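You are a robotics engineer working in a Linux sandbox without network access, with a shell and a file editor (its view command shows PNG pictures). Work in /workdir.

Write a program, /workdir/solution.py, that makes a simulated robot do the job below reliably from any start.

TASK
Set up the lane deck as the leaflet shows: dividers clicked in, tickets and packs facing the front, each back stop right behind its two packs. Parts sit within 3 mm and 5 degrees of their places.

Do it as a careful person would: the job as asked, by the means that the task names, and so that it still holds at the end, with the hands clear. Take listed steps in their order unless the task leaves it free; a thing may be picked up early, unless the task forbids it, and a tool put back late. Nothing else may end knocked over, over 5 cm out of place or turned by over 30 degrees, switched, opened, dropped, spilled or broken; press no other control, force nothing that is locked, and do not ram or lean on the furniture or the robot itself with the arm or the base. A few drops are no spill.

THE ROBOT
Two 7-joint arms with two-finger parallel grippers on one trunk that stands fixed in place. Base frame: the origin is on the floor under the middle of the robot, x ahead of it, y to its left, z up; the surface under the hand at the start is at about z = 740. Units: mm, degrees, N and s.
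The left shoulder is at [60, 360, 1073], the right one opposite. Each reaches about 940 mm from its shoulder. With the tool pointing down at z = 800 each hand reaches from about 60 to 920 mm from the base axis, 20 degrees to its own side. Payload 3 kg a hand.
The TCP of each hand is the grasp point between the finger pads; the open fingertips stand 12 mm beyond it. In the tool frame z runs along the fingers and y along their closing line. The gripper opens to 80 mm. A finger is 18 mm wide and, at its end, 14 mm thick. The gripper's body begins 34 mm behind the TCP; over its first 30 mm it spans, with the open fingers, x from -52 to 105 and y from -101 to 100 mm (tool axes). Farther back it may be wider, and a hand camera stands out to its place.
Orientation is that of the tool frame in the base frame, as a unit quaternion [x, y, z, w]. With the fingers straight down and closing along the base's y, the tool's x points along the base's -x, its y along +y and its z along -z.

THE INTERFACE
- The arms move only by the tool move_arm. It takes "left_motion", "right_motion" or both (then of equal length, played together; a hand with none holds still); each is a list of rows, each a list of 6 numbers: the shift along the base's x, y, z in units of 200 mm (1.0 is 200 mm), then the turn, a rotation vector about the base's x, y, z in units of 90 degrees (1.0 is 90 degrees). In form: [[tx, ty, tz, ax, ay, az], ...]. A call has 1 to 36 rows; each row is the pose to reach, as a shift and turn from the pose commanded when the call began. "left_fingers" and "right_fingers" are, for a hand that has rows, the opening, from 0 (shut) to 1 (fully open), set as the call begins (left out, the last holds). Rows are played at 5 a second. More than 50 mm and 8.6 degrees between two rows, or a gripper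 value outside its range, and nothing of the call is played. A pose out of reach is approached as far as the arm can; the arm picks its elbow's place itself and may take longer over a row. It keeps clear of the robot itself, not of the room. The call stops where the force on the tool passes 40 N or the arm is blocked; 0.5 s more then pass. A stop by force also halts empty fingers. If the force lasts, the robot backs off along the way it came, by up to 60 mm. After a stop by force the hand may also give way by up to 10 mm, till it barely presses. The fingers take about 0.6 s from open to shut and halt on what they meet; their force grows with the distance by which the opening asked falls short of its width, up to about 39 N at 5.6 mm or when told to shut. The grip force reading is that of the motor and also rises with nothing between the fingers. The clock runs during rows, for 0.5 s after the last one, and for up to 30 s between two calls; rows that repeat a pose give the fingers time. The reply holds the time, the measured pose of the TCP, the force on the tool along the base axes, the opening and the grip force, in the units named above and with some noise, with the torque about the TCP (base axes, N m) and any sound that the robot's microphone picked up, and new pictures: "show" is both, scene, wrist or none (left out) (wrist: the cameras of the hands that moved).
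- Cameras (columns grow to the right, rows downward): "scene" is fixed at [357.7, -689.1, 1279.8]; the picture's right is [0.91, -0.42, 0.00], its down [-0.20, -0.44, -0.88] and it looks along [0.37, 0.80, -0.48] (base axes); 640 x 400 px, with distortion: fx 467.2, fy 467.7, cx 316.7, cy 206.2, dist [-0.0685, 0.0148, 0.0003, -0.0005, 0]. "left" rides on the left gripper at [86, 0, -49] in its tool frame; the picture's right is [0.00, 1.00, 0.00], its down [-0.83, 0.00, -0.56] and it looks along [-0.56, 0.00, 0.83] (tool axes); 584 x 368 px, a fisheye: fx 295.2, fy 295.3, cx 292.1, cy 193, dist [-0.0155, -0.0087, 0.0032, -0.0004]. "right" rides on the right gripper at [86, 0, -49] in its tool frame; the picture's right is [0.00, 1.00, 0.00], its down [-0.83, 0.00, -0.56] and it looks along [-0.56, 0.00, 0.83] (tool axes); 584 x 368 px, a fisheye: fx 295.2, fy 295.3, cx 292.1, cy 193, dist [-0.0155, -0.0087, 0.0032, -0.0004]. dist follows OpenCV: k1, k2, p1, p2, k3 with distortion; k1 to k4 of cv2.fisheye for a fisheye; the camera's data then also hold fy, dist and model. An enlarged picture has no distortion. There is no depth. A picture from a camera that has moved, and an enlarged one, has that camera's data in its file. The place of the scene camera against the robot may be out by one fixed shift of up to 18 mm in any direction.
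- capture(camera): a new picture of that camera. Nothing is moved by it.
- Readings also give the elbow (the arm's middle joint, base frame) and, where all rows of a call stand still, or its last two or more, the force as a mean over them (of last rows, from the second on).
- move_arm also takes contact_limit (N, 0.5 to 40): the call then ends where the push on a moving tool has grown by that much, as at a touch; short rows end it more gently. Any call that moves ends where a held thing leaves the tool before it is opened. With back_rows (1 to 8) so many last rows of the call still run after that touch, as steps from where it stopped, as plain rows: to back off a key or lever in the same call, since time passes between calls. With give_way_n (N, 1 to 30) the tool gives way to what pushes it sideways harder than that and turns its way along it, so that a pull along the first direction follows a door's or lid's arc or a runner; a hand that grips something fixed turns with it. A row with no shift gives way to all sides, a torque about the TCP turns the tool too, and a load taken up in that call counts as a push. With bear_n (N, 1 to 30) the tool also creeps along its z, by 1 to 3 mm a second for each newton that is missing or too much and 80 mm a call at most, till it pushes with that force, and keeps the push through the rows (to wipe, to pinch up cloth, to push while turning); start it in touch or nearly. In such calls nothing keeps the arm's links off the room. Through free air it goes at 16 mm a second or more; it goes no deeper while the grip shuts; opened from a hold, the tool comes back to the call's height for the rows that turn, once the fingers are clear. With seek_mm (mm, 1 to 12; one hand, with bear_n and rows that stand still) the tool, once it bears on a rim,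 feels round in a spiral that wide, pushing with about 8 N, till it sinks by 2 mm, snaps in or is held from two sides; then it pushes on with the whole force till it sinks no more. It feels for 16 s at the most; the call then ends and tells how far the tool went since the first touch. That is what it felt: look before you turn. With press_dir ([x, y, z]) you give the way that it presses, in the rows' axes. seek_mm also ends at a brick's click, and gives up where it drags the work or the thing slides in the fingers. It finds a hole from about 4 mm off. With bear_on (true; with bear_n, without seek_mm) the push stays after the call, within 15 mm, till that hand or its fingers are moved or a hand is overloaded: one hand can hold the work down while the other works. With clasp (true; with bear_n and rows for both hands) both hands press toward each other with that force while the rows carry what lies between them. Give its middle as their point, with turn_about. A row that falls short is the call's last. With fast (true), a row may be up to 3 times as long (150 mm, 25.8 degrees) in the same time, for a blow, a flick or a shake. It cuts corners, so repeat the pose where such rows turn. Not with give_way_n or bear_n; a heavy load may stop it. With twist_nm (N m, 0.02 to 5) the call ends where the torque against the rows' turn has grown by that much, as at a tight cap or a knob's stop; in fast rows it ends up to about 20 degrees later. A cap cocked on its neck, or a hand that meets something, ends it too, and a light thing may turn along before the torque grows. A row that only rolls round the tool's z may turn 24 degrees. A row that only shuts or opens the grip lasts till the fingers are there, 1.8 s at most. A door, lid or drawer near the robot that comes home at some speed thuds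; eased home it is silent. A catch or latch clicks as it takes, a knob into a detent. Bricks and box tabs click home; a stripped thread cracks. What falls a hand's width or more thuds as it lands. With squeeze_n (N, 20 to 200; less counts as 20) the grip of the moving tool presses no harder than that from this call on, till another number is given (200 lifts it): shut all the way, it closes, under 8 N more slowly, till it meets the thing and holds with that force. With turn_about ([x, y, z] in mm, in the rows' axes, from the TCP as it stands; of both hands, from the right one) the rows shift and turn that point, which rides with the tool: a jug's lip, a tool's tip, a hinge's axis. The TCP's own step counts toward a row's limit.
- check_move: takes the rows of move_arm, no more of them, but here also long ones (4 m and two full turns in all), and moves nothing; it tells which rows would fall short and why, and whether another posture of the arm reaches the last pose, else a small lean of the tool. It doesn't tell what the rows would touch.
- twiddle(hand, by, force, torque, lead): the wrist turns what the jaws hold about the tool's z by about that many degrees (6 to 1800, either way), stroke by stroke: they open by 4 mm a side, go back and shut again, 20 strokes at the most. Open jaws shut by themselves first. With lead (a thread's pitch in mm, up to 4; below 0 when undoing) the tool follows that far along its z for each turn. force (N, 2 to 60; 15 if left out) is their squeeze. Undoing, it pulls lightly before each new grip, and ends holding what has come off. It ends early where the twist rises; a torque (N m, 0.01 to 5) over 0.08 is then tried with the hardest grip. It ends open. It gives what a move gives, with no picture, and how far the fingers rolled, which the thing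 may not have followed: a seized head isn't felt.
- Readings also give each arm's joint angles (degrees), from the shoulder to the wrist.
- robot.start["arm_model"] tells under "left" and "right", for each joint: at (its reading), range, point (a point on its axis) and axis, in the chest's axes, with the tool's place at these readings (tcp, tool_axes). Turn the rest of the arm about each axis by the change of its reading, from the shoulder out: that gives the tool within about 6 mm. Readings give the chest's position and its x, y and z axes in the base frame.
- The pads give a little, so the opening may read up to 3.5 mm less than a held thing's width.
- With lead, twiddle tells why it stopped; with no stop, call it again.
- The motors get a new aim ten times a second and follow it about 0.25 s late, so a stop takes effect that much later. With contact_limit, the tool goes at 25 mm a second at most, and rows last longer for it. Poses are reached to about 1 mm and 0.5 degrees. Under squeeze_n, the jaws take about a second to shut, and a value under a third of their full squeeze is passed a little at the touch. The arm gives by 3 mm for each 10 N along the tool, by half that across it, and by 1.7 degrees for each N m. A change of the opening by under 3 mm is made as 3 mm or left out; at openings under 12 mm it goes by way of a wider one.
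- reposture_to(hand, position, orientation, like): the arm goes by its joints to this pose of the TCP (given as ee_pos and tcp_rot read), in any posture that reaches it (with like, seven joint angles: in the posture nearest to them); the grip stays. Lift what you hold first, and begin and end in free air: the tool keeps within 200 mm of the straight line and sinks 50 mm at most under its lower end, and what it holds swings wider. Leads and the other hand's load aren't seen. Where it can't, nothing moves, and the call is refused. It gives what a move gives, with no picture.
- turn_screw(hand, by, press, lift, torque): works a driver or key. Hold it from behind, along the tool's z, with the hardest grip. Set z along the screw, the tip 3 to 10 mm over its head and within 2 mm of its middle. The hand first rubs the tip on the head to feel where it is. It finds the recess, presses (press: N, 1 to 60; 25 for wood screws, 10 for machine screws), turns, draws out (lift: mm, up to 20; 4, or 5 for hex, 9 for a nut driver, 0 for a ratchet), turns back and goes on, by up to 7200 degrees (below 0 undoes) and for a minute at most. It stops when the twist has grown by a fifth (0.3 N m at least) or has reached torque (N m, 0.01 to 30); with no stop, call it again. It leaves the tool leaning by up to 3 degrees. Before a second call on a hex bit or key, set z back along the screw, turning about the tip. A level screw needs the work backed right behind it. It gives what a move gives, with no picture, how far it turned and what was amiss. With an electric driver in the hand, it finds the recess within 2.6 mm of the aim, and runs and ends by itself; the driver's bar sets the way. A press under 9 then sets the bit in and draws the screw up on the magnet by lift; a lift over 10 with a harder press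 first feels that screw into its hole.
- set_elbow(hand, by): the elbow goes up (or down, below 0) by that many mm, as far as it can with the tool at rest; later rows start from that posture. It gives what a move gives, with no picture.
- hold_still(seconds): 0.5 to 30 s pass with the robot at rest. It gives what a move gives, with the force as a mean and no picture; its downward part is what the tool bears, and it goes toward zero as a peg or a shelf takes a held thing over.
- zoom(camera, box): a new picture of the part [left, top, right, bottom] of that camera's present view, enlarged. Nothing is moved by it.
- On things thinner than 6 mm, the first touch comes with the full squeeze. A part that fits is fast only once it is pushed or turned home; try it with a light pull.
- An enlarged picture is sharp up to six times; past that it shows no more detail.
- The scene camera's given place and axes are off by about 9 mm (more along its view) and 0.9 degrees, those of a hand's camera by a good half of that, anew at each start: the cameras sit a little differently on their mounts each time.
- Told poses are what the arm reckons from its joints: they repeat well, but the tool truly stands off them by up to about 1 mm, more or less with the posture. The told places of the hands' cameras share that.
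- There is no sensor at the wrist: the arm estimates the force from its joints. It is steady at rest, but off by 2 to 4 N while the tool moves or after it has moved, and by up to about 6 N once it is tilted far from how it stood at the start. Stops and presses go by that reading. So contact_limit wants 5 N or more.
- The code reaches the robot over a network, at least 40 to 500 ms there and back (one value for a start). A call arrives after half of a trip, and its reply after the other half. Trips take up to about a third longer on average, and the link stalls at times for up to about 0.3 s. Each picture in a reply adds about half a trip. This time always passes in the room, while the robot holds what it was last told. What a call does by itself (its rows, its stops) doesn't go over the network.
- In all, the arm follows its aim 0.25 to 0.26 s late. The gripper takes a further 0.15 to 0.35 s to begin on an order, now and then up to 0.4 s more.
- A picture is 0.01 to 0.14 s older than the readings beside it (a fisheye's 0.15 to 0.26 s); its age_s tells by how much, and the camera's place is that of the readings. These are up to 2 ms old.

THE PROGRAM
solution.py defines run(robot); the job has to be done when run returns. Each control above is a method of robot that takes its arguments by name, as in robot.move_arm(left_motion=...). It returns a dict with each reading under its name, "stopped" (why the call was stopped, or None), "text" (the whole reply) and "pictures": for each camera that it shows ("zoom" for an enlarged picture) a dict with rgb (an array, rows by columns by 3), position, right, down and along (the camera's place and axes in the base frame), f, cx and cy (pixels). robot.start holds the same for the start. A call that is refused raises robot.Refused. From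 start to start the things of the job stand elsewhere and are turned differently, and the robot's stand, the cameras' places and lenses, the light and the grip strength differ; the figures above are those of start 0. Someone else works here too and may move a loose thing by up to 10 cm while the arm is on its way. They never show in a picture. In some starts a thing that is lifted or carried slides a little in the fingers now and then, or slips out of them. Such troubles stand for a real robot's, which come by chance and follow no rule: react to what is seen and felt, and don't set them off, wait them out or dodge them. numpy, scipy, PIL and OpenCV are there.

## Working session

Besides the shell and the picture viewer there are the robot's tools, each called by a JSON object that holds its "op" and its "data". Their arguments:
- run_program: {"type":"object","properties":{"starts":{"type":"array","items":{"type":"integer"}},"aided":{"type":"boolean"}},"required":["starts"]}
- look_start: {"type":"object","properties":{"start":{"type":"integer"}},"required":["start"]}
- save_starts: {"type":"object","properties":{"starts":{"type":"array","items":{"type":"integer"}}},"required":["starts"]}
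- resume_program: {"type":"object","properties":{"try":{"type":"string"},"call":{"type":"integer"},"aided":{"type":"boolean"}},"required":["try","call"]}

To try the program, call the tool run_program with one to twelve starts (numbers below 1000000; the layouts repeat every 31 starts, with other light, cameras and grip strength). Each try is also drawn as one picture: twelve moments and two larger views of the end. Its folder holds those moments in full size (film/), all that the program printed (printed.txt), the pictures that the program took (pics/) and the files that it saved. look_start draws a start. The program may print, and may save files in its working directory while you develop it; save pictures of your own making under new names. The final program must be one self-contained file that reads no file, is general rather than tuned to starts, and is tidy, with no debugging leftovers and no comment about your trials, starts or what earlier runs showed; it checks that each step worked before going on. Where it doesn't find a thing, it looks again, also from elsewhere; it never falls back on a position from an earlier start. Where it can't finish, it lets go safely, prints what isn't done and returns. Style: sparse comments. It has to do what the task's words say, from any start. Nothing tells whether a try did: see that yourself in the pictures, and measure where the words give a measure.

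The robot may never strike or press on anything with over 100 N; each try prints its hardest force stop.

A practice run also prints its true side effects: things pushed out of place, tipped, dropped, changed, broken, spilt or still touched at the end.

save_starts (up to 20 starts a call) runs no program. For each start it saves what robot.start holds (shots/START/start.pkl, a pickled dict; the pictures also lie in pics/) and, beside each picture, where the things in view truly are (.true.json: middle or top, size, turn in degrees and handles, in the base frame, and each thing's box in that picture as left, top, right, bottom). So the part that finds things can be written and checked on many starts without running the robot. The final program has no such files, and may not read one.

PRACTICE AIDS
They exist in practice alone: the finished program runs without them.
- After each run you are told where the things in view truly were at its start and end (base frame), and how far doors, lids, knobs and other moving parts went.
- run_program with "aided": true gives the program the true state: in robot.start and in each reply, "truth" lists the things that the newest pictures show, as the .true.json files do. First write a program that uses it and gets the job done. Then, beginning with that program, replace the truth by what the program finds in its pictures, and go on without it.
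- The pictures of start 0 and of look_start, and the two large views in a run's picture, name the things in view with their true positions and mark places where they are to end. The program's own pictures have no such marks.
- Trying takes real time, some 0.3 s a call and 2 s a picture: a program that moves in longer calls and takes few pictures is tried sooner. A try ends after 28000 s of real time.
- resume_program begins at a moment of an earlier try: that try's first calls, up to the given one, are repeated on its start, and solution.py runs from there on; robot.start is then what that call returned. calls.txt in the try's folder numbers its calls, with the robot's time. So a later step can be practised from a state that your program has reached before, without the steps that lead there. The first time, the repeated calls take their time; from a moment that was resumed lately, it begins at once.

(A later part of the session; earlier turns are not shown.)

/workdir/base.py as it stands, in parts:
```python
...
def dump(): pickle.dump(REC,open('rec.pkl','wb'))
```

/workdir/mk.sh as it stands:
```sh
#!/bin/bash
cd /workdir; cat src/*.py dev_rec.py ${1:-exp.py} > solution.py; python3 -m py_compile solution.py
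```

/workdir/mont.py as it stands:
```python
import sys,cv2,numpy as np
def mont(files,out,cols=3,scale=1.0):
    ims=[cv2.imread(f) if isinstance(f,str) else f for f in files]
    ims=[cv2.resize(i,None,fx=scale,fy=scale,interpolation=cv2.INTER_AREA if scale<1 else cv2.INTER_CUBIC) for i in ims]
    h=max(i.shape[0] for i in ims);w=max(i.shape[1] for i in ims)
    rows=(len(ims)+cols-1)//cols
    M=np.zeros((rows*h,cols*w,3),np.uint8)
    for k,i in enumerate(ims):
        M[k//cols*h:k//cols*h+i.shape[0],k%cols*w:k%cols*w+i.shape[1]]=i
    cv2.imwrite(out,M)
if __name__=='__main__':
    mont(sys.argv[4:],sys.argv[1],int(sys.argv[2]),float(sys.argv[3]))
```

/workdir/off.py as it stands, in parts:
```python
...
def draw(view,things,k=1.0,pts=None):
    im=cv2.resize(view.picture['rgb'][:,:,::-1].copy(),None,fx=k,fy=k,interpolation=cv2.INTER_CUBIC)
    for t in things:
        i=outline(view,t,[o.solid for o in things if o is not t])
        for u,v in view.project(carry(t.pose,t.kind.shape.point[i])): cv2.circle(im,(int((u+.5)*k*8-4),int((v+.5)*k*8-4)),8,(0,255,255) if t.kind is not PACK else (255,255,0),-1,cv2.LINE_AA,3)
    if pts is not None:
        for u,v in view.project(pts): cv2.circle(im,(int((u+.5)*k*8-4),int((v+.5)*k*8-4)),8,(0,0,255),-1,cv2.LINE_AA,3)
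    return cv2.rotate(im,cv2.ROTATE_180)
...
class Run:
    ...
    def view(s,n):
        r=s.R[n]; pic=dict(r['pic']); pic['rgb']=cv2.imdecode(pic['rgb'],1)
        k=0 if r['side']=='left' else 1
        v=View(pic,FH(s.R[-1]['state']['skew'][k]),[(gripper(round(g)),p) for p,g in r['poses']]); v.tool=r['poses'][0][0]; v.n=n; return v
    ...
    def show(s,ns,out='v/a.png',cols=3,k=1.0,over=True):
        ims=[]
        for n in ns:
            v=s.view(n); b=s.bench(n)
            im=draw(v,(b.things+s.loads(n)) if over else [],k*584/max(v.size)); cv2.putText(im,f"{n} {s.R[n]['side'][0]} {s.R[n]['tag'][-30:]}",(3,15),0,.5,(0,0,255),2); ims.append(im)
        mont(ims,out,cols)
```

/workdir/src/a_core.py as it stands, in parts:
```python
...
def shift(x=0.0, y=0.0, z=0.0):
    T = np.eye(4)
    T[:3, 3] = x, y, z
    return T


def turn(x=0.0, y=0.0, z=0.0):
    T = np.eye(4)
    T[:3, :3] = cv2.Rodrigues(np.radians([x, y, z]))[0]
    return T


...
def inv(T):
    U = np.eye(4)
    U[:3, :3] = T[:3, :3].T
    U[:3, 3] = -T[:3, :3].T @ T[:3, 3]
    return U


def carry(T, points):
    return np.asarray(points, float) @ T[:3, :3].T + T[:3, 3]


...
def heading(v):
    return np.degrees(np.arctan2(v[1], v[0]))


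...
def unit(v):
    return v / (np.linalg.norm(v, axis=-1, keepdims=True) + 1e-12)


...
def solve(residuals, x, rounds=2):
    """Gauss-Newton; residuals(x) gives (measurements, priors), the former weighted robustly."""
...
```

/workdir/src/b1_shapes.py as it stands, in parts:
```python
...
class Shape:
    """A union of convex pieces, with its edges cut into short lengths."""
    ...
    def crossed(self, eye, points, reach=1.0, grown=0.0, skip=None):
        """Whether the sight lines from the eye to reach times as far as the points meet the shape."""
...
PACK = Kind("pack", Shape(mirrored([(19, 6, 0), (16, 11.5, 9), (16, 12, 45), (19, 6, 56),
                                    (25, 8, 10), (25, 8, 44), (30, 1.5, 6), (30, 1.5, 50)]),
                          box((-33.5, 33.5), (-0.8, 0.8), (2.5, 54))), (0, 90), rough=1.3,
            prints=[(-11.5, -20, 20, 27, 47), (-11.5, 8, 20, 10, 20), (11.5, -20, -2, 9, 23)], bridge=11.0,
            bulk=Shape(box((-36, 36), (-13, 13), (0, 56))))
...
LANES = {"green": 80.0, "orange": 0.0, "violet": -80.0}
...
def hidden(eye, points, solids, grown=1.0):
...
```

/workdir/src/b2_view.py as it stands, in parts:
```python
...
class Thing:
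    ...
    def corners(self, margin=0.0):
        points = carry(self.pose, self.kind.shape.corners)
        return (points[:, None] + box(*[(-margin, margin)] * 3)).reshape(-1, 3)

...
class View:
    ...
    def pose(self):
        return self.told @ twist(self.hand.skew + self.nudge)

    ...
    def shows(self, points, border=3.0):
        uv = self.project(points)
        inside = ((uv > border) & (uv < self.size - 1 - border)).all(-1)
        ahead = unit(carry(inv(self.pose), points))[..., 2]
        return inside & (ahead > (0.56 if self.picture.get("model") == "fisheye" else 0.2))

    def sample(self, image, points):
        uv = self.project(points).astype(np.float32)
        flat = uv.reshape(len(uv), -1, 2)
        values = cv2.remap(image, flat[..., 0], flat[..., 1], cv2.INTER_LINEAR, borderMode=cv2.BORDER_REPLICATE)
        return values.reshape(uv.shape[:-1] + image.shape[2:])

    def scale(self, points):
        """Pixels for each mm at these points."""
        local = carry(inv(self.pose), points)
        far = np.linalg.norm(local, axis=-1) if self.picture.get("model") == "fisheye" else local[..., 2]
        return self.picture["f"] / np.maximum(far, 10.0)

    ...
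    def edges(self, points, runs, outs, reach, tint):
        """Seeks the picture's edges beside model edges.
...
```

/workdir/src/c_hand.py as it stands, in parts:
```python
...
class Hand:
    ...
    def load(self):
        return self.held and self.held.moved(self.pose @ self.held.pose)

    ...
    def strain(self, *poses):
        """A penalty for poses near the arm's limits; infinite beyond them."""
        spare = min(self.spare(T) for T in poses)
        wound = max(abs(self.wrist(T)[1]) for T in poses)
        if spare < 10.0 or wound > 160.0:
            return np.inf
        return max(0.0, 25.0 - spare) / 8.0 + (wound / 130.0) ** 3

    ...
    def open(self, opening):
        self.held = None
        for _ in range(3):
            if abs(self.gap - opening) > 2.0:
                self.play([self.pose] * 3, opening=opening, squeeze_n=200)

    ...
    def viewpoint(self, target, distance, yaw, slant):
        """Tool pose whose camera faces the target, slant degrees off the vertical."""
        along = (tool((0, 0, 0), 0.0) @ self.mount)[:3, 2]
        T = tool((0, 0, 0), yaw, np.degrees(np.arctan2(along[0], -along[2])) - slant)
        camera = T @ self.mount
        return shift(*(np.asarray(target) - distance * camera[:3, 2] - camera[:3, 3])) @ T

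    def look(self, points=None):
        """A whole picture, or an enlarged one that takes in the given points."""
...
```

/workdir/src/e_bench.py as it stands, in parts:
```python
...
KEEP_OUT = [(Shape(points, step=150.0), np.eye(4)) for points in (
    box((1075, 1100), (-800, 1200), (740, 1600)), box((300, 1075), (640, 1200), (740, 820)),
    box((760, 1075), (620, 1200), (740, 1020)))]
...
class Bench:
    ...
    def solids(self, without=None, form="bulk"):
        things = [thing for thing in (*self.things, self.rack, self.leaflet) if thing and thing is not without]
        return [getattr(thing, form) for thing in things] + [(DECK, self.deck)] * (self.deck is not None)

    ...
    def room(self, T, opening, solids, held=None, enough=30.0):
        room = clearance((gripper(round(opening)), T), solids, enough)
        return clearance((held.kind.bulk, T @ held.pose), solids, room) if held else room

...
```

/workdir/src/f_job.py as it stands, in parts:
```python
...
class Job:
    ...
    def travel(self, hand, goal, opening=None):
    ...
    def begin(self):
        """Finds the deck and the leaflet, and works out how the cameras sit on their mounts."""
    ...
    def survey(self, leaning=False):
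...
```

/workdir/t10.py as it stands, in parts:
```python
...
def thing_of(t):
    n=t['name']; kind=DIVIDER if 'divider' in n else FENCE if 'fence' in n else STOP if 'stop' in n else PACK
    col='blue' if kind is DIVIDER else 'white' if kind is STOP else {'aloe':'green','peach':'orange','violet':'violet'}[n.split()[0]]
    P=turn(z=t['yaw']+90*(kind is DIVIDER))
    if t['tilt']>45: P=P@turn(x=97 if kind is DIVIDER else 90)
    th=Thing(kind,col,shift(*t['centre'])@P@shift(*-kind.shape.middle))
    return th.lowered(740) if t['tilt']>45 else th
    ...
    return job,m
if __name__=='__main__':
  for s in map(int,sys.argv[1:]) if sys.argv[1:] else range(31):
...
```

View /workdir/runs/015_start32/film.png

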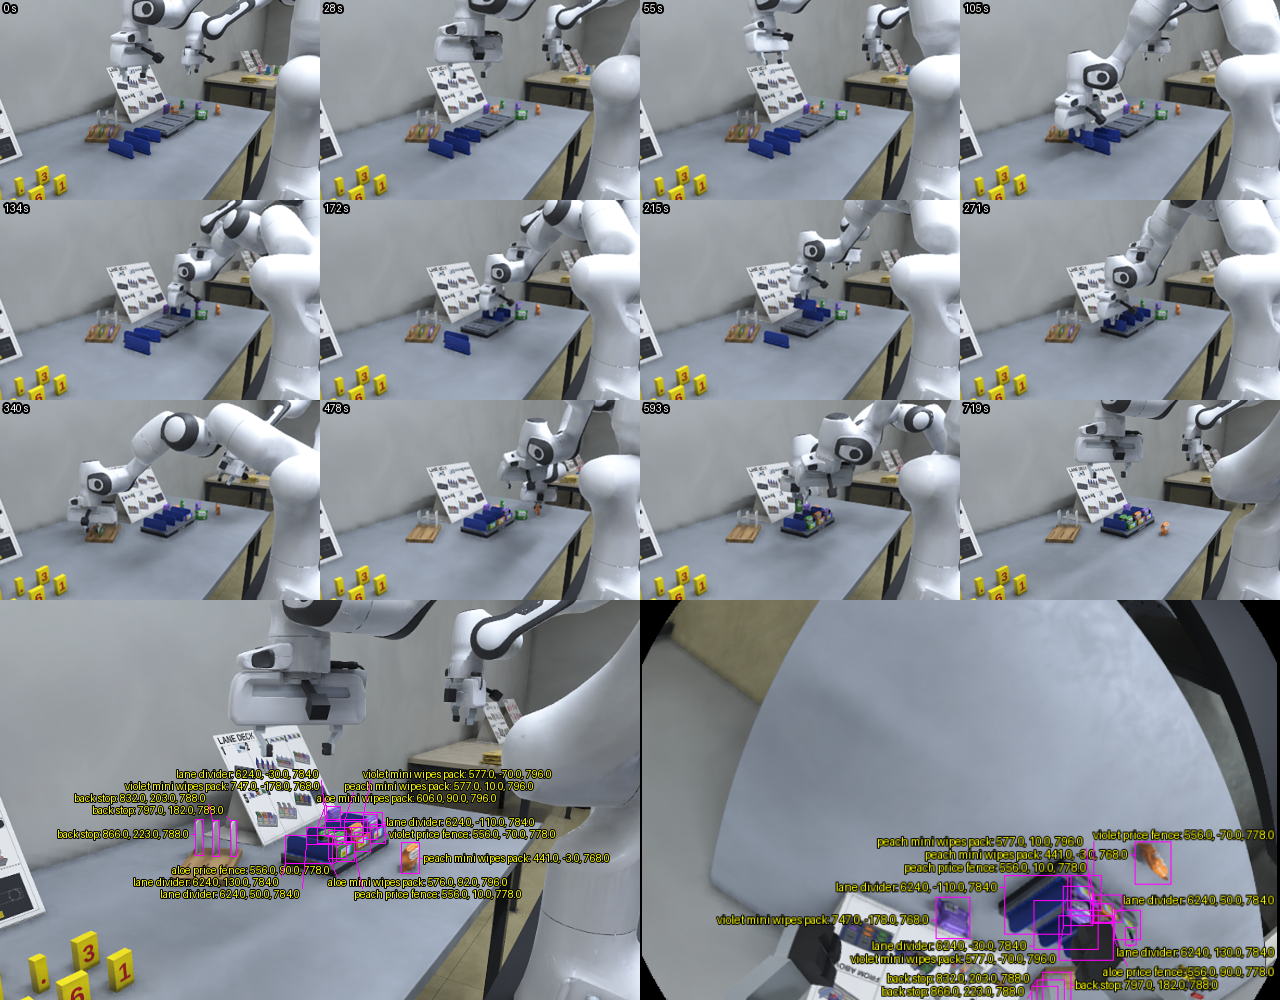

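```bash
cd /workdir && sed -n 95,112p runs/015_start47/calls.txt | cut -c1-420; cat > t14.py <<'E'
from off import *
R=Run('015_start32')
R.show([103,104,105,82,83,85],cols=3,over=False,k=0.85)
E
python3 t14.py
```

```text
95 204.6 s move_arm
96 205.0 s capture
97 205.6 s zoom
98 210.7 s move_arm
99 211.1 s zoom
100 214.3 s move_arm
101 214.6 s capture
102 219.7 s move_arm
103 222.5 s move_arm
104 223.6 s move_arm
105 225.7 s move_arm
106 227.8 s move_arm
107 234.0 s move_arm
108 237.7 s move_arm
109 242.8 s move_arm
110 243.2 s capture
111 243.8 s capture
112 246.5 s move_arm
```

View /workdir/v/a.png

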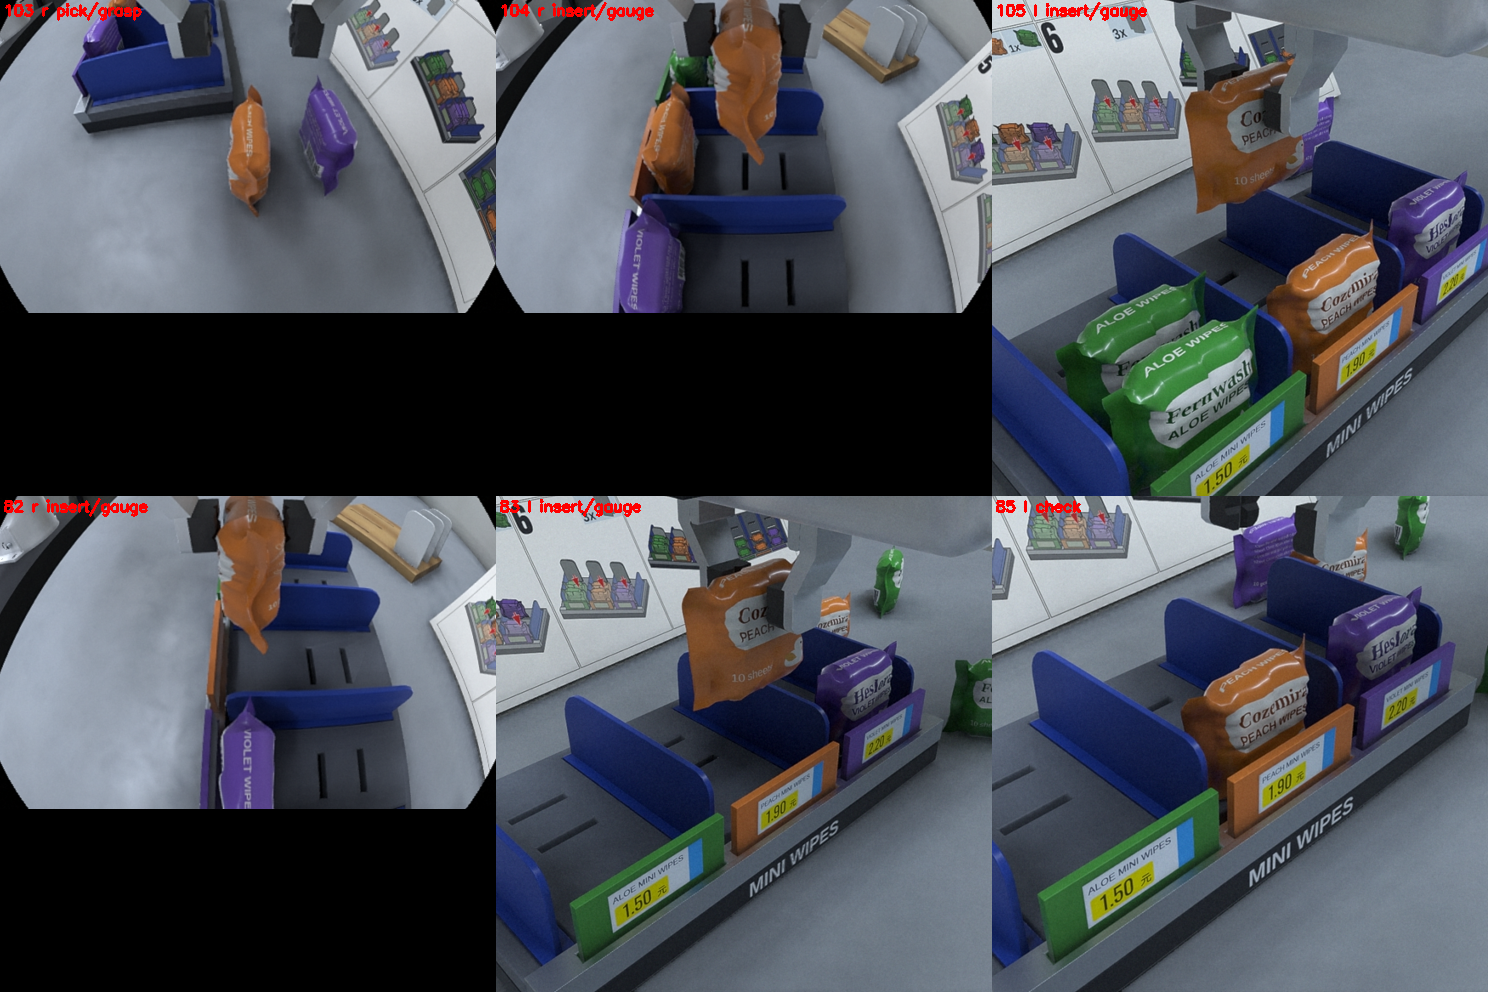

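View /workdir/runs/015_start47/film.png

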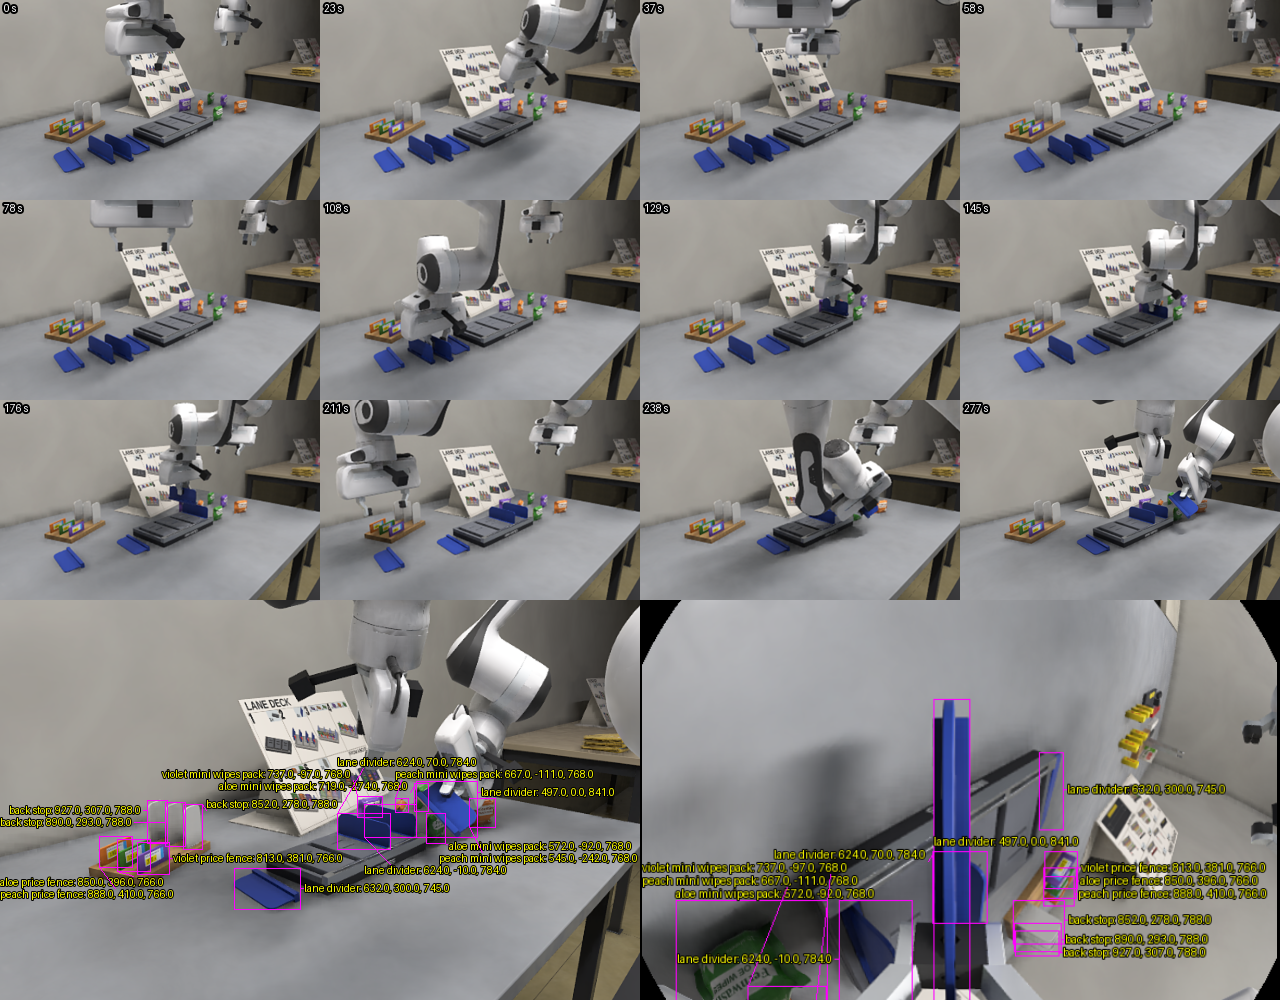

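```bash
cd /workdir && sed -n 110,128p runs/015_start47/calls.txt; cat > exp.py <<'E'
def dev(robot):
    st=robot.start
    print(st['text'][:1500])
    job=Job(robot) if False else None
    print({k:v for k,v in st.items() if 'joint' in k or 'elbow' in k or 'ee_pos' in k})
    print(st.get('arm_model'))
    r=robot.check_move(left_motion=[[0,0,0.2,0,0,0],[0,0,0.4,0,0,0],[0,0.2,0.4,0,0,0],[0,1,0.4,0,0,0],[0,1,0.4,0,0,0.5],[0,1,0.4,0,0,-0.5]])
    print(r.keys()); print(r['text'])
    raise SystemExit
E
./mk.sh; ls runs/012_start0/pics | wc -l; python3 - <<'E'
import pickle
R=pickle.load(open('/workdir/runs/012_start0/rec.pkl','rb'))
print([(i,r['tag'],r['side'][0]) for i,r in enumerate(R)])
E
```

```text
110 243.2 s capture
111 243.8 s capture
112 246.5 s move_arm
113 250.6 s move_arm
114 252.9 s move_arm
115 253.9 s move_arm
116 255.8 s move_arm
117 258.7 s move_arm
118 262.4 s move_arm
119 263.9 s move_arm
120 265.4 s move_arm
121 266.9 s move_arm
122 268.1 s move_arm
123 269.4 s move_arm
124 270.6 s move_arm
125 271.8 s move_arm
126 273.1 s move_arm
127 275.6 s move_arm
128 277.3 s move_arm
14Traceback (most recent call last):
  File "<stdin>", line 2, in <module>
FileNotFoundError: [Errno 2] No such file or directory: '/workdir/runs/012_start0/rec.pkl'
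```

{"op": "resume_program", "data": {"try": "015_start47", "call": 119, "aided": true}}

```text
start 47: the program ran to its end; ended at 264 s after 1 calls; force stops 0; side effects: ld divider3 is still touched; picture: runs/016_start47/film.png
truly, at the start (base frame, mm): aloe price fence middle [850.0, 396.0, 766.0], turned -69.0 degrees; back stop middle [852.0, 278.0, 788.0], turned -69.0 degrees; aloe mini wipes pack middle [572.0, -92.0, 768.0], turned -87.0 degrees; aloe mini wipes pack middle [719.0, -274.0, 768.0], turned -75.0 degrees; peach price fence middle [888.0, 410.0, 766.0], turned -69.0 degrees; back stop middle [890.0, 293.0, 788.0], turned -69.0 degrees; peach mini wipes pack middle [667.0, -111.0, 768.0], turned -61.0 degrees; peach mini wipes pack middle [545.0, -242.0, 768.0], turned -113.0 degrees; violet price fence middle [813.0, 381.0, 766.0], turned -69.0 degrees; back stop middle [927.0, 307.0, 788.0], turned -69.0 degrees; violet mini wipes pack middle [737.0, -97.0, 768.0], turned -98.0 degrees; violet mini wipes pack middle [647.0, -272.0, 768.0], turned -78.0 degrees; lane divider middle [632.0, 300.0, 745.0], turned 82.0 degrees; lane divider middle [618.0, 364.0, 766.0], turned -89.0 degrees; lane divider middle [642.0, 406.0, 766.0], turned -91.0 degrees; lane divider middle [684.0, 484.0, 745.0], turned 80.0 degrees
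truly, at the end (base frame, mm): aloe price fence middle [850.0, 396.0, 766.0], turned -69.0 degrees; back stop middle [852.0, 278.0, 788.0], turned -69.0 degrees; aloe mini wipes pack middle [572.0, -92.0, 768.0], turned -87.0 degrees; aloe mini wipes pack middle [719.0, -274.0, 768.0], turned -75.0 degrees; peach price fence middle [888.0, 410.0, 766.0], turned -69.0 degrees; back stop middle [890.0, 293.0, 788.0], turned -69.0 degrees; peach mini wipes pack middle [667.0, -111.0, 768.0], turned -61.0 degrees; peach mini wipes pack middle [545.0, -242.0, 768.0], turned -113.0 degrees; violet price fence middle [813.0, 381.0, 766.0], turned -69.0 degrees; back stop middle [927.0, 307.0, 788.0], turned -69.0 degrees; violet mini wipes pack middle [737.0, -97.0, 768.0], turned -98.0 degrees; violet mini wipes pack middle [647.0, -272.0, 768.0], turned -78.0 degrees; lane divider middle [632.0, 300.0, 745.0], turned 82.0 degrees; lane divider middle [624.0, -10.0, 784.0], turned -90.0 degrees; lane divider middle [624.0, 70.0, 784.0], turned -90.0 degrees; lane divider middle [497.0, 0.0, 841.0], turned 93.0 degrees
59.4]
right_tcp_rot: [-0.015, 0.912, 0.41, 0.003]
right_contact_force: [2.1, 1.4, -0.7]
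right_wrist_torque: [0.1, 0.26, 0.19]
right_finger_gap: 3.0
right_gripper_force: 23.2
right_joint angles: [35.4, 21.1, -5.3, 129.2, 90.5, 42.1, -49.8]
right_elbow: [219.9, -255.9, 1338.0]
left joints allow a turn about the tool's z of: [200.0, -120.0]
chest position: [0.1, 0.1, 1073.0]
chest axes: [[1.0, 0.0, 0.0], [0.0, 1.0, 0.0], [0.0, 0.0, 1.0]]
{'left_ee_pos': [473.0, 148.6, 961.9], 'left_joint angles': [-35.7, 21.6, 53.9, 120.4, -164.0, -32.9, -2.0], 'left_elbow': [230.0, 400.0, 1348.9], 'right_ee_pos': [508.0, -19.3, 859.4], 'right_joint angles': [35.4, 21.1, -5.3, 129.2, 90.5, 42.1, -49.8], 'right_elbow': [219.9, -255.9, 1338.0], "left joints allow a turn about the tool's z of": [200.0, -120.0]}
{'left': {'at': [0.84, -8.36, 1.35, 140.51, 0.26, 47.88, 1.99], 'range': [[-164.0, 164.0], [-99.0, 99.0], [-164.0, 164.0], [6.0, 174.0], [-164.0, 164.0], [-33.0, 179.0], [-209.0, 119.0]], 'point': [[60.0, 360.0, 0.0], [60.0, 360.0, 0.0], [14.1, 360.7, 312.6], [95.6, 357.5, 324.6], [435.5, 345.3, 128.1], [435.5, 345.3, 128.1], [523.4, 342.2, 21.1]], 'axis': [[0.0, 0.0, -1.0], [0.0147, 0.9999, 0.0], [0.1454, -0.0021, -0.9894], [0.038, 0.9993, 0.0034], [-0.741, 0.0259, 0.6711], [0.035, 0.9994, 0.0001], [0.0004, -0.0001, 1.0]], 'slides': [False, False, False, False, False, False, False], 'tcp': [523.3, 342.2, -78.9], 'tool_axes': [[-1.0, 0.0002, 0.0004], [0.0002, 1.0, 0.0001], [-0.0004, 0.0001, -1.0]]}, 'right': {'at': [20.55, 1.42, 4.7, 121.41, -0.1, 57.17, 25.26], 'range': [[-164.0, 164.0], [-99.0, 99.0], [-164.0, 164.0], [6.0, 174.0], [-164.0, 164.0], [-33.0, 179.0], [-209.0, 119.0]], 'point': [[60.0, -360.0, 0.0], [60.0, -360.0, 0.0], [67.4, -357.2, 315.9], [141.9, -322.1, 313.9], [474.1, -165.1, 175.0], [474.1, -165.1, 175.0], [553.7, -127.4, 68.0]], 'axis': [[0.0, 0.0, 1.0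], [-0.351, 0.9364, 0.0], [0.0233, 0.0087, 0.9997], [-0.4265, 0.9045, 0.002], [0.7596, 0.3594, -0.5421], [-0.4274, 0.9041, 0.0006], [-0.0001, 0.0006, -1.0]], 'slides': [False, False, False, False, False, False, False], 'tcp': [553.7, -127.4, -32.0], 'tool_axes': [[-1.0, -0.0006, 0.0001], [-0.0006, 1.0, 0.0006], [-0.0001, 0.0006, -1.0]]}}
dict_keys(['stopped', 'text', 'left hand would fall short', 'truth', 'pictures'])
left hand would fall short: row 1, 2, 3, 4, 5, 6 (row 1: joint 5, 6 at its end (1 is at the shoulder); short by 32.0 mm and 1.0 degrees; another posture of the arm reaches the last pose)
```

```bash
cd /workdir && ls runs/012_start0/pics runs/012_start0; cat > exp.py <<'E'
def dev(robot):
    job=Job(robot); job.begin(); job.survey()
    b=job.bench; h=job.hands[1]
    for t in [t for t in b.things if t.kind is PACK]:
        a=heading(t.pose[:,0])
        for dy,slant in ((90,55),(-90,55),(60,45),(-120,45),(120,45),(-60,45),(0,30),(180,30),(90,5)):
            T=h.viewpoint(t.middle,230,a+dy,slant)
            if h.strain(T)<3 and b.room(T,80,b.solids()+KEEP_OUT)>20 and T[0,2]<0.3:
                try: job.travel(h,T,80); h.look(t.corners(15))
                except Trouble as e: print(e)
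E
./mk.sh
```

```text
runs/012_start0:
calls.txt
film
film.png
pics
printed.txt
solution.py

runs/012_start0/pics:
000_left.json
000_left.png
000_right.json
000_right.png
000_scene.json
000_scene.png
015_scene.json
015_scene.png
030_scene.json
030_scene.png
044_scene.json
044_scene.png
056_scene.json
056_scene.png
```

{"op": "run_program", "data": {"starts": [33,54], "aided": true}}

```text
start 33: the program ran to its end; ended at 297 s after 133 calls; force stops 0; side effects: none; picture: runs/017_start33/film.png
truly, at the start (base frame, mm): aloe price fence middle [828.0, 319.0, 766.0], turned -113.0 degrees; back stop middle [749.0, 233.0, 788.0], turned -113.0 degrees; aloe mini wipes pack middle [609.0, -213.0, 768.0], turned -75.0 degrees; aloe mini wipes pack middle [732.0, -314.0, 768.0], turned -65.0 degrees; peach price fence middle [865.0, 304.0, 766.0], turned -113.0 degrees; back stop middle [786.0, 218.0, 788.0], turned -113.0 degrees; peach mini wipes pack middle [521.0, -182.0, 768.0], turned -110.0 degrees; peach mini wipes pack middle [576.0, -361.0, 768.0], turned -61.0 degrees; violet price fence middle [791.0, 334.0, 766.0], turned -113.0 degrees; back stop middle [823.0, 202.0, 788.0], turned -113.0 degrees; violet mini wipes pack middle [799.0, -149.0, 768.0], turned -103.0 degrees; violet mini wipes pack middle [634.0, -322.0, 768.0], turned -92.0 degrees; lane divider middle [578.0, 185.0, 766.0], turned -87.0 degrees; lane divider middle [642.0, 238.0, 766.0], turned -76.0 degrees; lane divider middle [562.0, 309.0, 745.0], turned 83.0 degrees; lane divider middle [576.0, 376.0, 766.0], turned -69.0 degrees
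truly, at the end (base frame, mm): aloe price fence middle [828.0, 319.0, 766.0], turned -113.0 degrees; back stop middle [749.0, 233.0, 788.0], turned -113.0 degrees; aloe mini wipes pack middle [609.0, -213.0, 768.0], turned -75.0 degrees; aloe mini wipes pack middle [732.0, -314.0, 768.0], turned -65.0 degrees; peach price fence middle [865.0, 304.0, 766.0], turned -113.0 degrees; back stop middle [786.0, 218.0, 788.0], turned -113.0 degrees; peach mini wipes pack middle [521.0, -182.0, 768.0], turned -110.0 degrees; peach mini wipes pack middle [576.0, -361.0, 768.0], turned -61.0 degrees; violet price fence middle [791.0, 334.0, 766.0], turned -113.0 degrees; back stop middle [823.0, 202.0, 788.0], turned -113.0 degrees; violet mini wipes pack middle [799.0, -149.0, 768.0], turned -103.0 degrees; violet mini wipes pack middle [634.0, -322.0, 768.0], turned -92.0 degrees; lane divider middle [578.0, 185.0, 766.0], turned -87.0 degrees; lane divider middle [642.0, 238.0, 766.0], turned -76.0 degrees; lane divider middle [562.0, 309.0, 745.0], turned 83.0 degrees; lane divider middle [576.0, 376.0, 766.0], turned -69.0 degrees
begin t=0
survey t=45
    deck [-0.6 -0.2 -0. ] 1.0 [0.1, 0.2, 0.4, 0.1, 0.2, 0.2]
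  take_stock views[10, 11, 12, 13, 14, 15] (360, -600) (1010, 620) False t=70
    <violet price fence [791.6 335.2 766. ] h-113 u1.00>
    <green price fence [828.6 319.8 766. ] h-112 u1.00>
    <orange price fence [865.7 304.3 766. ] h-112 u1.00>
    <back stop [749.5 233.1 788. ] h-111 u1.00>
    <back stop [786.1 217.7 788. ] h-111 u1.00>
    <back stop [822.8 203.7 788. ] h-114 u1.00>
    <divider [577.6 185.1 765.5] h2 u1.00>
    <divider [641.4 238.7 765.5] h14 u1.00>
    <divider [576.3 376.6 765.5] h21 u1.00>
    <divider [561.6 310.4 745. ] h-7 u-0.12>
    <violet pack [ 799.  -148.6  768. ] h-104 u1.00>
    <violet pack [ 634.5 -320.7  768. ] h-93 u1.00>
    <orange pack [ 522.4 -179.3  768. ] h-111 u1.00>
    <orange pack [ 577.9 -358.6  768. ] h-61 u1.00>
    <green pack [ 609.4 -213.3  768. ] h-75 u1.00>
    <green pack [ 730.7 -314.5  768. ] h-66 u1.00>
    rack <rack [810.5 277.7 748. ] h-113 u1.00> missing [] seated 0
real 293 sim 296.7 looks 53

start 54: the program ran to its end; ended at 289 s after 134 calls; force stops 0; side effects: none; picture: runs/017_start54/film.png
truly, at the start (base frame, mm): aloe price fence middle [771.0, 145.0, 766.0], turned -81.0 degrees; back stop middle [749.0, 30.0, 788.0], turned -81.0 degrees; aloe mini wipes pack middle [595.0, -338.0, 768.0], turned 65.0 degrees; aloe mini wipes pack middle [790.0, -402.0, 768.0], turned -83.0 degrees; peach price fence middle [811.0, 151.0, 766.0], turned -81.0 degrees; back stop middle [789.0, 36.0, 788.0], turned -81.0 degrees; peach mini wipes pack middle [669.0, -296.0, 768.0], turned -103.0 degrees; peach mini wipes pack middle [489.0, -409.0, 768.0], turned -115.0 degrees; violet price fence middle [732.0, 139.0, 766.0], turned -81.0 degrees; back stop middle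 [828.0, 42.0, 788.0], turned -81.0 degrees; violet mini wipes pack middle [806.0, -303.0, 768.0], turned -85.0 degrees; violet mini wipes pack middle [554.0, -455.0, 768.0], turned -77.0 degrees; lane divider middle [557.0, 117.0, 766.0], turned -88.0 degrees; lane divider middle [523.0, 85.0, 766.0], turned -90.0 degrees; lane divider middle [555.0, 174.0, 766.0], turned -67.0 degrees; lane divider middle [674.0, 276.0, 766.0], turned -118.0 degrees
truly, at the end (base frame, mm): aloe price fence middle [771.0, 145.0, 766.0], turned -81.0 degrees; back stop middle [749.0, 30.0, 788.0], turned -81.0 degrees; aloe mini wipes pack middle [595.0, -338.0, 768.0], turned 65.0 degrees; aloe mini wipes pack middle [790.0, -402.0, 768.0], turned -83.0 degrees; peach price fence middle [811.0, 151.0, 766.0], turned -81.0 degrees; back stop middle [789.0, 36.0, 788.0], turned -81.0 degrees; peach mini wipes pack middle [669.0, -296.0, 768.0], turned -103.0 degrees; peach mini wipes pack middle [489.0, -409.0, 768.0], turned -115.0 degrees; violet price fence middle [732.0, 139.0, 766.0], turned -81.0 degrees; back stop middle [828.0, 42.0, 788.0], turned -81.0 degrees; violet mini wipes pack middle [806.0, -303.0, 768.0], turned -85.0 degrees; violet mini wipes pack middle [554.0, -455.0, 768.0], turned -77.0 degrees; lane divider middle [557.0, 117.0, 766.0], turned -88.0 degrees; lane divider middle [523.0, 85.0, 766.0], turned -90.0 degrees; lane divider middle [555.0, 174.0, 766.0], turned -67.0 degrees; lane divider middle [674.0, 276.0, 766.0], turned -118.0 degrees
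begin t=0
survey t=43
    deck [-0.4 -0.5 -0. ] 0.99 [0.3, 0.1, 0.2, 0.2, 0.2, 0.4]
  take_stock views[10, 11, 12, 13, 14, 15] (360, -600) (1010, 620) False t=67
    <violet price fence [731.7 136.9 766. ] h-81 u1.00>
    <green price fence [771.3 143.1 766. ] h-81 u1.00>
    <back stop [748.8  28.1 788. ] h-81 u1.00>
    <back stop [788.8  35.1 788. ] h-80 u1.00>
    <back stop [829.6  41.6 788. ] h-78 u1.00>
    <divider [673.8 274.7 765.5] h-28 u1.00>
    <divider [554.7 172.  765.5] h23 u1.00>
    <divider [556.6 115.4 765.5] h2 u1.00>
    <divider [523.5  83.8 765.5] h0 u1.00>
    <violet pack [ 553.6 -455.7  768. ] h-78 u1.00>
    <violet pack [ 805.  -305.2  768. ] h-87 u1.00>
    <orange pack [ 490.3 -409.3  768. ] h-115 u1.00>
    <orange pack [ 668.6 -298.   768. ] h-103 u1.00>
    <green pack [ 594.4 -339.9  768. ] h66 u1.00>
    <green pack [ 789.3 -403.9  768. ] h-84 u1.00>
    rack <rack [778.2  98.1 748. ] h-81 u1.00> missing ['orange price fence'] seated 0
real 293 sim 289.4 looks 53
```

```bash
cd /workdir && cat > t15.py <<'E'
from off import *
from t10 import thing_of
def packviews(name):
    R=Run(name); out=[]
    T={}
    for r in R.R:
        for t in r['truth'] or []:
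            if 'pack' in t['name']: T[tuple(t['centre'])]=thing_of(t)
    T=list(T.values())
    for n in range(16,len(R.R)):
        v=R.view(n); c=v.pose
        t=max(T,key=lambda t:unit(carry(inv(c),t.middle))[2])
        out.append((v,t,T))
    return out
def rect(v,t,y=0,k=4):
    x,z=np.meshgrid(np.arange(-45,45,1/k),np.arange(66,-10,-1/k))
    P=carry(t.pose,np.stack([x,0*x+y,z],-1))
    im=np.uint8(np.clip(v.sample(v.picture['rgb'].astype(np.float32),P),0,255))[:,:,::-1].copy()
    for a in(-36,0,36): cv2.line(im,((a+45)*k,0),((a+45)*k,76*k),(255,255,0),1)
    for b in(0,56): cv2.line(im,(0,(66-b)*k),(90*k,(66-b)*k),(255,255,0),1)
    return im
if __name__=='__main__':
    ims=[]
    for name in('017_start33','017_start54'):
        for v,t,T in packviews(name):
            e=unit(carry(inv(t.pose),v.pose[:3,3])-[0,0,28])
            if abs(e[0])<0.15 and abs(e[1])>0.6:
                im=rect(v,t); cv2.putText(im,f'{name[-2:]} {v.n} {e[1]:.1f}',(3,15),0,.5,(0,0,255),2); ims.append((t.colour,im))
    mont([i for c,i in sorted(ims,key=lambda e:e[0])],'v/a.png',4)
    print(len(ims))
E
python3 t15.py
```

```text
8
```

View /workdir/v/a.png

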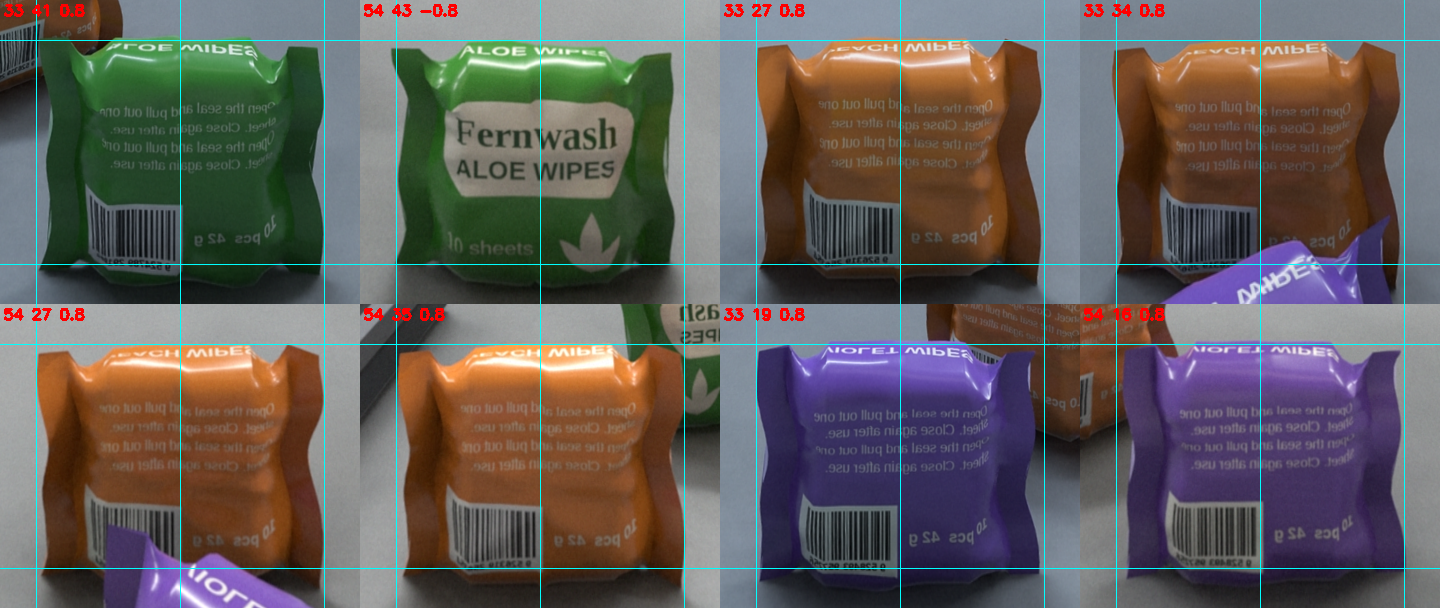

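```bash
cd /workdir && cat > t16.py <<'E'
from t15 import *
from scipy.optimize import least_squares
K=7
BODY=Shape(PACK.shape.pieces[0])
def wire(p):
    # p: per side: z0,z1, x[K], y[K]
    pts=[];runs=[];outs=[]
    for side,q in zip((-1,1),p.reshape(2,-1)):
        z=np.linspace(q[0],q[1],K); line=np.c_[side*q[2:2+K],q[2+K:],z]
        line=np.vstack([line[0]*[1,.6,1]-[side*5,0,0],line,line[-1]*[1,.6,1]-[side*5,0,0]])
        for k,(a,b) in enumerate(zip(line[:-1],line[1:])):
            n=1 if k in(0,K) else 3
            for m in range(n):
                pts.append(a+(b-a)*(m+.5)/n); runs.append((b-a)/n); outs.append([0,0,-1] if k==0 else [0,0,1] if k==K else [side,0,0])
    return np.array(pts),np.array(runs),np.array(outs,float)
D=packviews('017_start33')+packviews('017_start54')
res={}
for col in LANES:
    obs=[]
    for v,t0,T in D:
        for t in T:
            if t.colour==col and v.shows(t.corners()).mean()>.8 and v.scale(t.middle)>1.5: obs.append((v,t,T))
    packs=list({id(t):t for v,t,T in obs}.values())
    p0=np.tile(np.r_[2.5,54,[33.5]*K,[0]*K],2)
    x=np.r_[p0,np.zeros(3*len(packs)),np.zeros(3*len(obs))]
    def pose(x,i):
        t=obs[i][1]; j=[id(a) for a in packs].index(id(t)); d=x[len(p0)+3*j:][:3]; e=x[len(p0)+3*len(packs)+3*i:][:3]
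        return shift(*e)@t.pose@shift(d[0],d[1])@turn(z=d[2])
    for reach in(4,3,2,1.5,1.2,1.2):
        pts,runs,outs=wire(x[:len(p0)]); M=[]
        for i,(v,t,T) in enumerate(obs):
            P=pose(x,i); eye=carry(inv(P),v.pose[:3,3]); W=carry(P,pts)
            ok=v.shows(W)&~v.hidden(W,[o.bulk for o in T if o is not t])&~BODY.crossed(eye,pts,2.0,0.3)&(np.linalg.norm(np.cross(unit(runs),unit(eye-pts)),axis=1)>.25)
            idx=np.nonzero(ok)[0]
            if not len(idx): M.append((idx,np.zeros((0,3)),inv(v.pose))); continue
            nrm,found,_=v.edges(W[idx],runs[idx]@P[:3,:3].T,outs[idx]@P[:3,:3].T,reach,col)
            M.append((idx[found],nrm[found],inv(v.pose)))
        def r(x,raw=False):
            pts=wire(x[:len(p0)])[0]
            m=np.concatenate([(carry(b@pose(x,i),pts[idx])*n).sum(1) for i,(idx,n,b) in enumerate(M)])
            if raw: return m
            return m/0.4/max(1,reach/2),np.r_[2*(x[:len(p0)]-p0)/4,6*x[len(p0):]/0.4]
        x=solve(r,x,2)
    m=r(x,True); print(col,len(obs),len(m),'mad',np.median(np.abs(m)),'rms',m.std(),'view err',x[len(p0)+3*len(packs):].std())
    print(x[:len(p0)].reshape(2,-1).round(1)); res[col]=x[:len(p0)]
pickle.dump(res,open('fins.pkl','wb'))
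ims=[]
for v,t,T in D[::4]:
    im=draw(v,[],300/max(v.size),carry(t.pose,wire(res[t.colour])[0])); ims.append(im)
mont(ims,'v/a.png',5)
E
time python3 t16.py
```

```text
green 23 570 mad 0.20481404620926114 rms 0.32974930859131035 view err 0.06438305653091424
[[-0.3 55.6 35.7 32.8 34.1 34.6 32.5 34.2 37.   1.3  0.8 -2.  -1.4  1.4  0.7 -2.1]
 [-0.2 53.9 33.2 34.7 33.  32.3 33.5 34.5 33.3  2.4  1.6 -1.4 -0.3  1.8  2.2 -0.7]]
orange 34 761 mad 0.196716581881061 rms 0.31921633549363754 view err 0.046777775812941354
[[-0.5 54.2 34.7 32.8 34.3 33.6 31.6 34.3 36.2  1.7  3.1  2.4  4.6  8.2  7.2 -0. ]
 [-1.  55.8 33.2 34.  34.3 31.2 33.2 34.9 33.5  5.3  7.4  2.2 -1.   2.6  5.   3.3]]
violet 25 560 mad 0.21918555166728382 rms 0.3238575967143413 view err 0.06550152891962781
[[-0.5 55.1 33.6 33.9 34.5 32.5 32.5 35.3 34.3  3.  -0.5 -1.6  1.6  3.5  1.2  0.9]
 [-0.4 54.  35.9 35.  32.  33.  34.7 32.9 34.3  1.2 -1.6 -2.1  0.5  0.6 -2.3 -1.3]]
real	0m7.459s
user	0m10.698s
sys	0m0.532s
```

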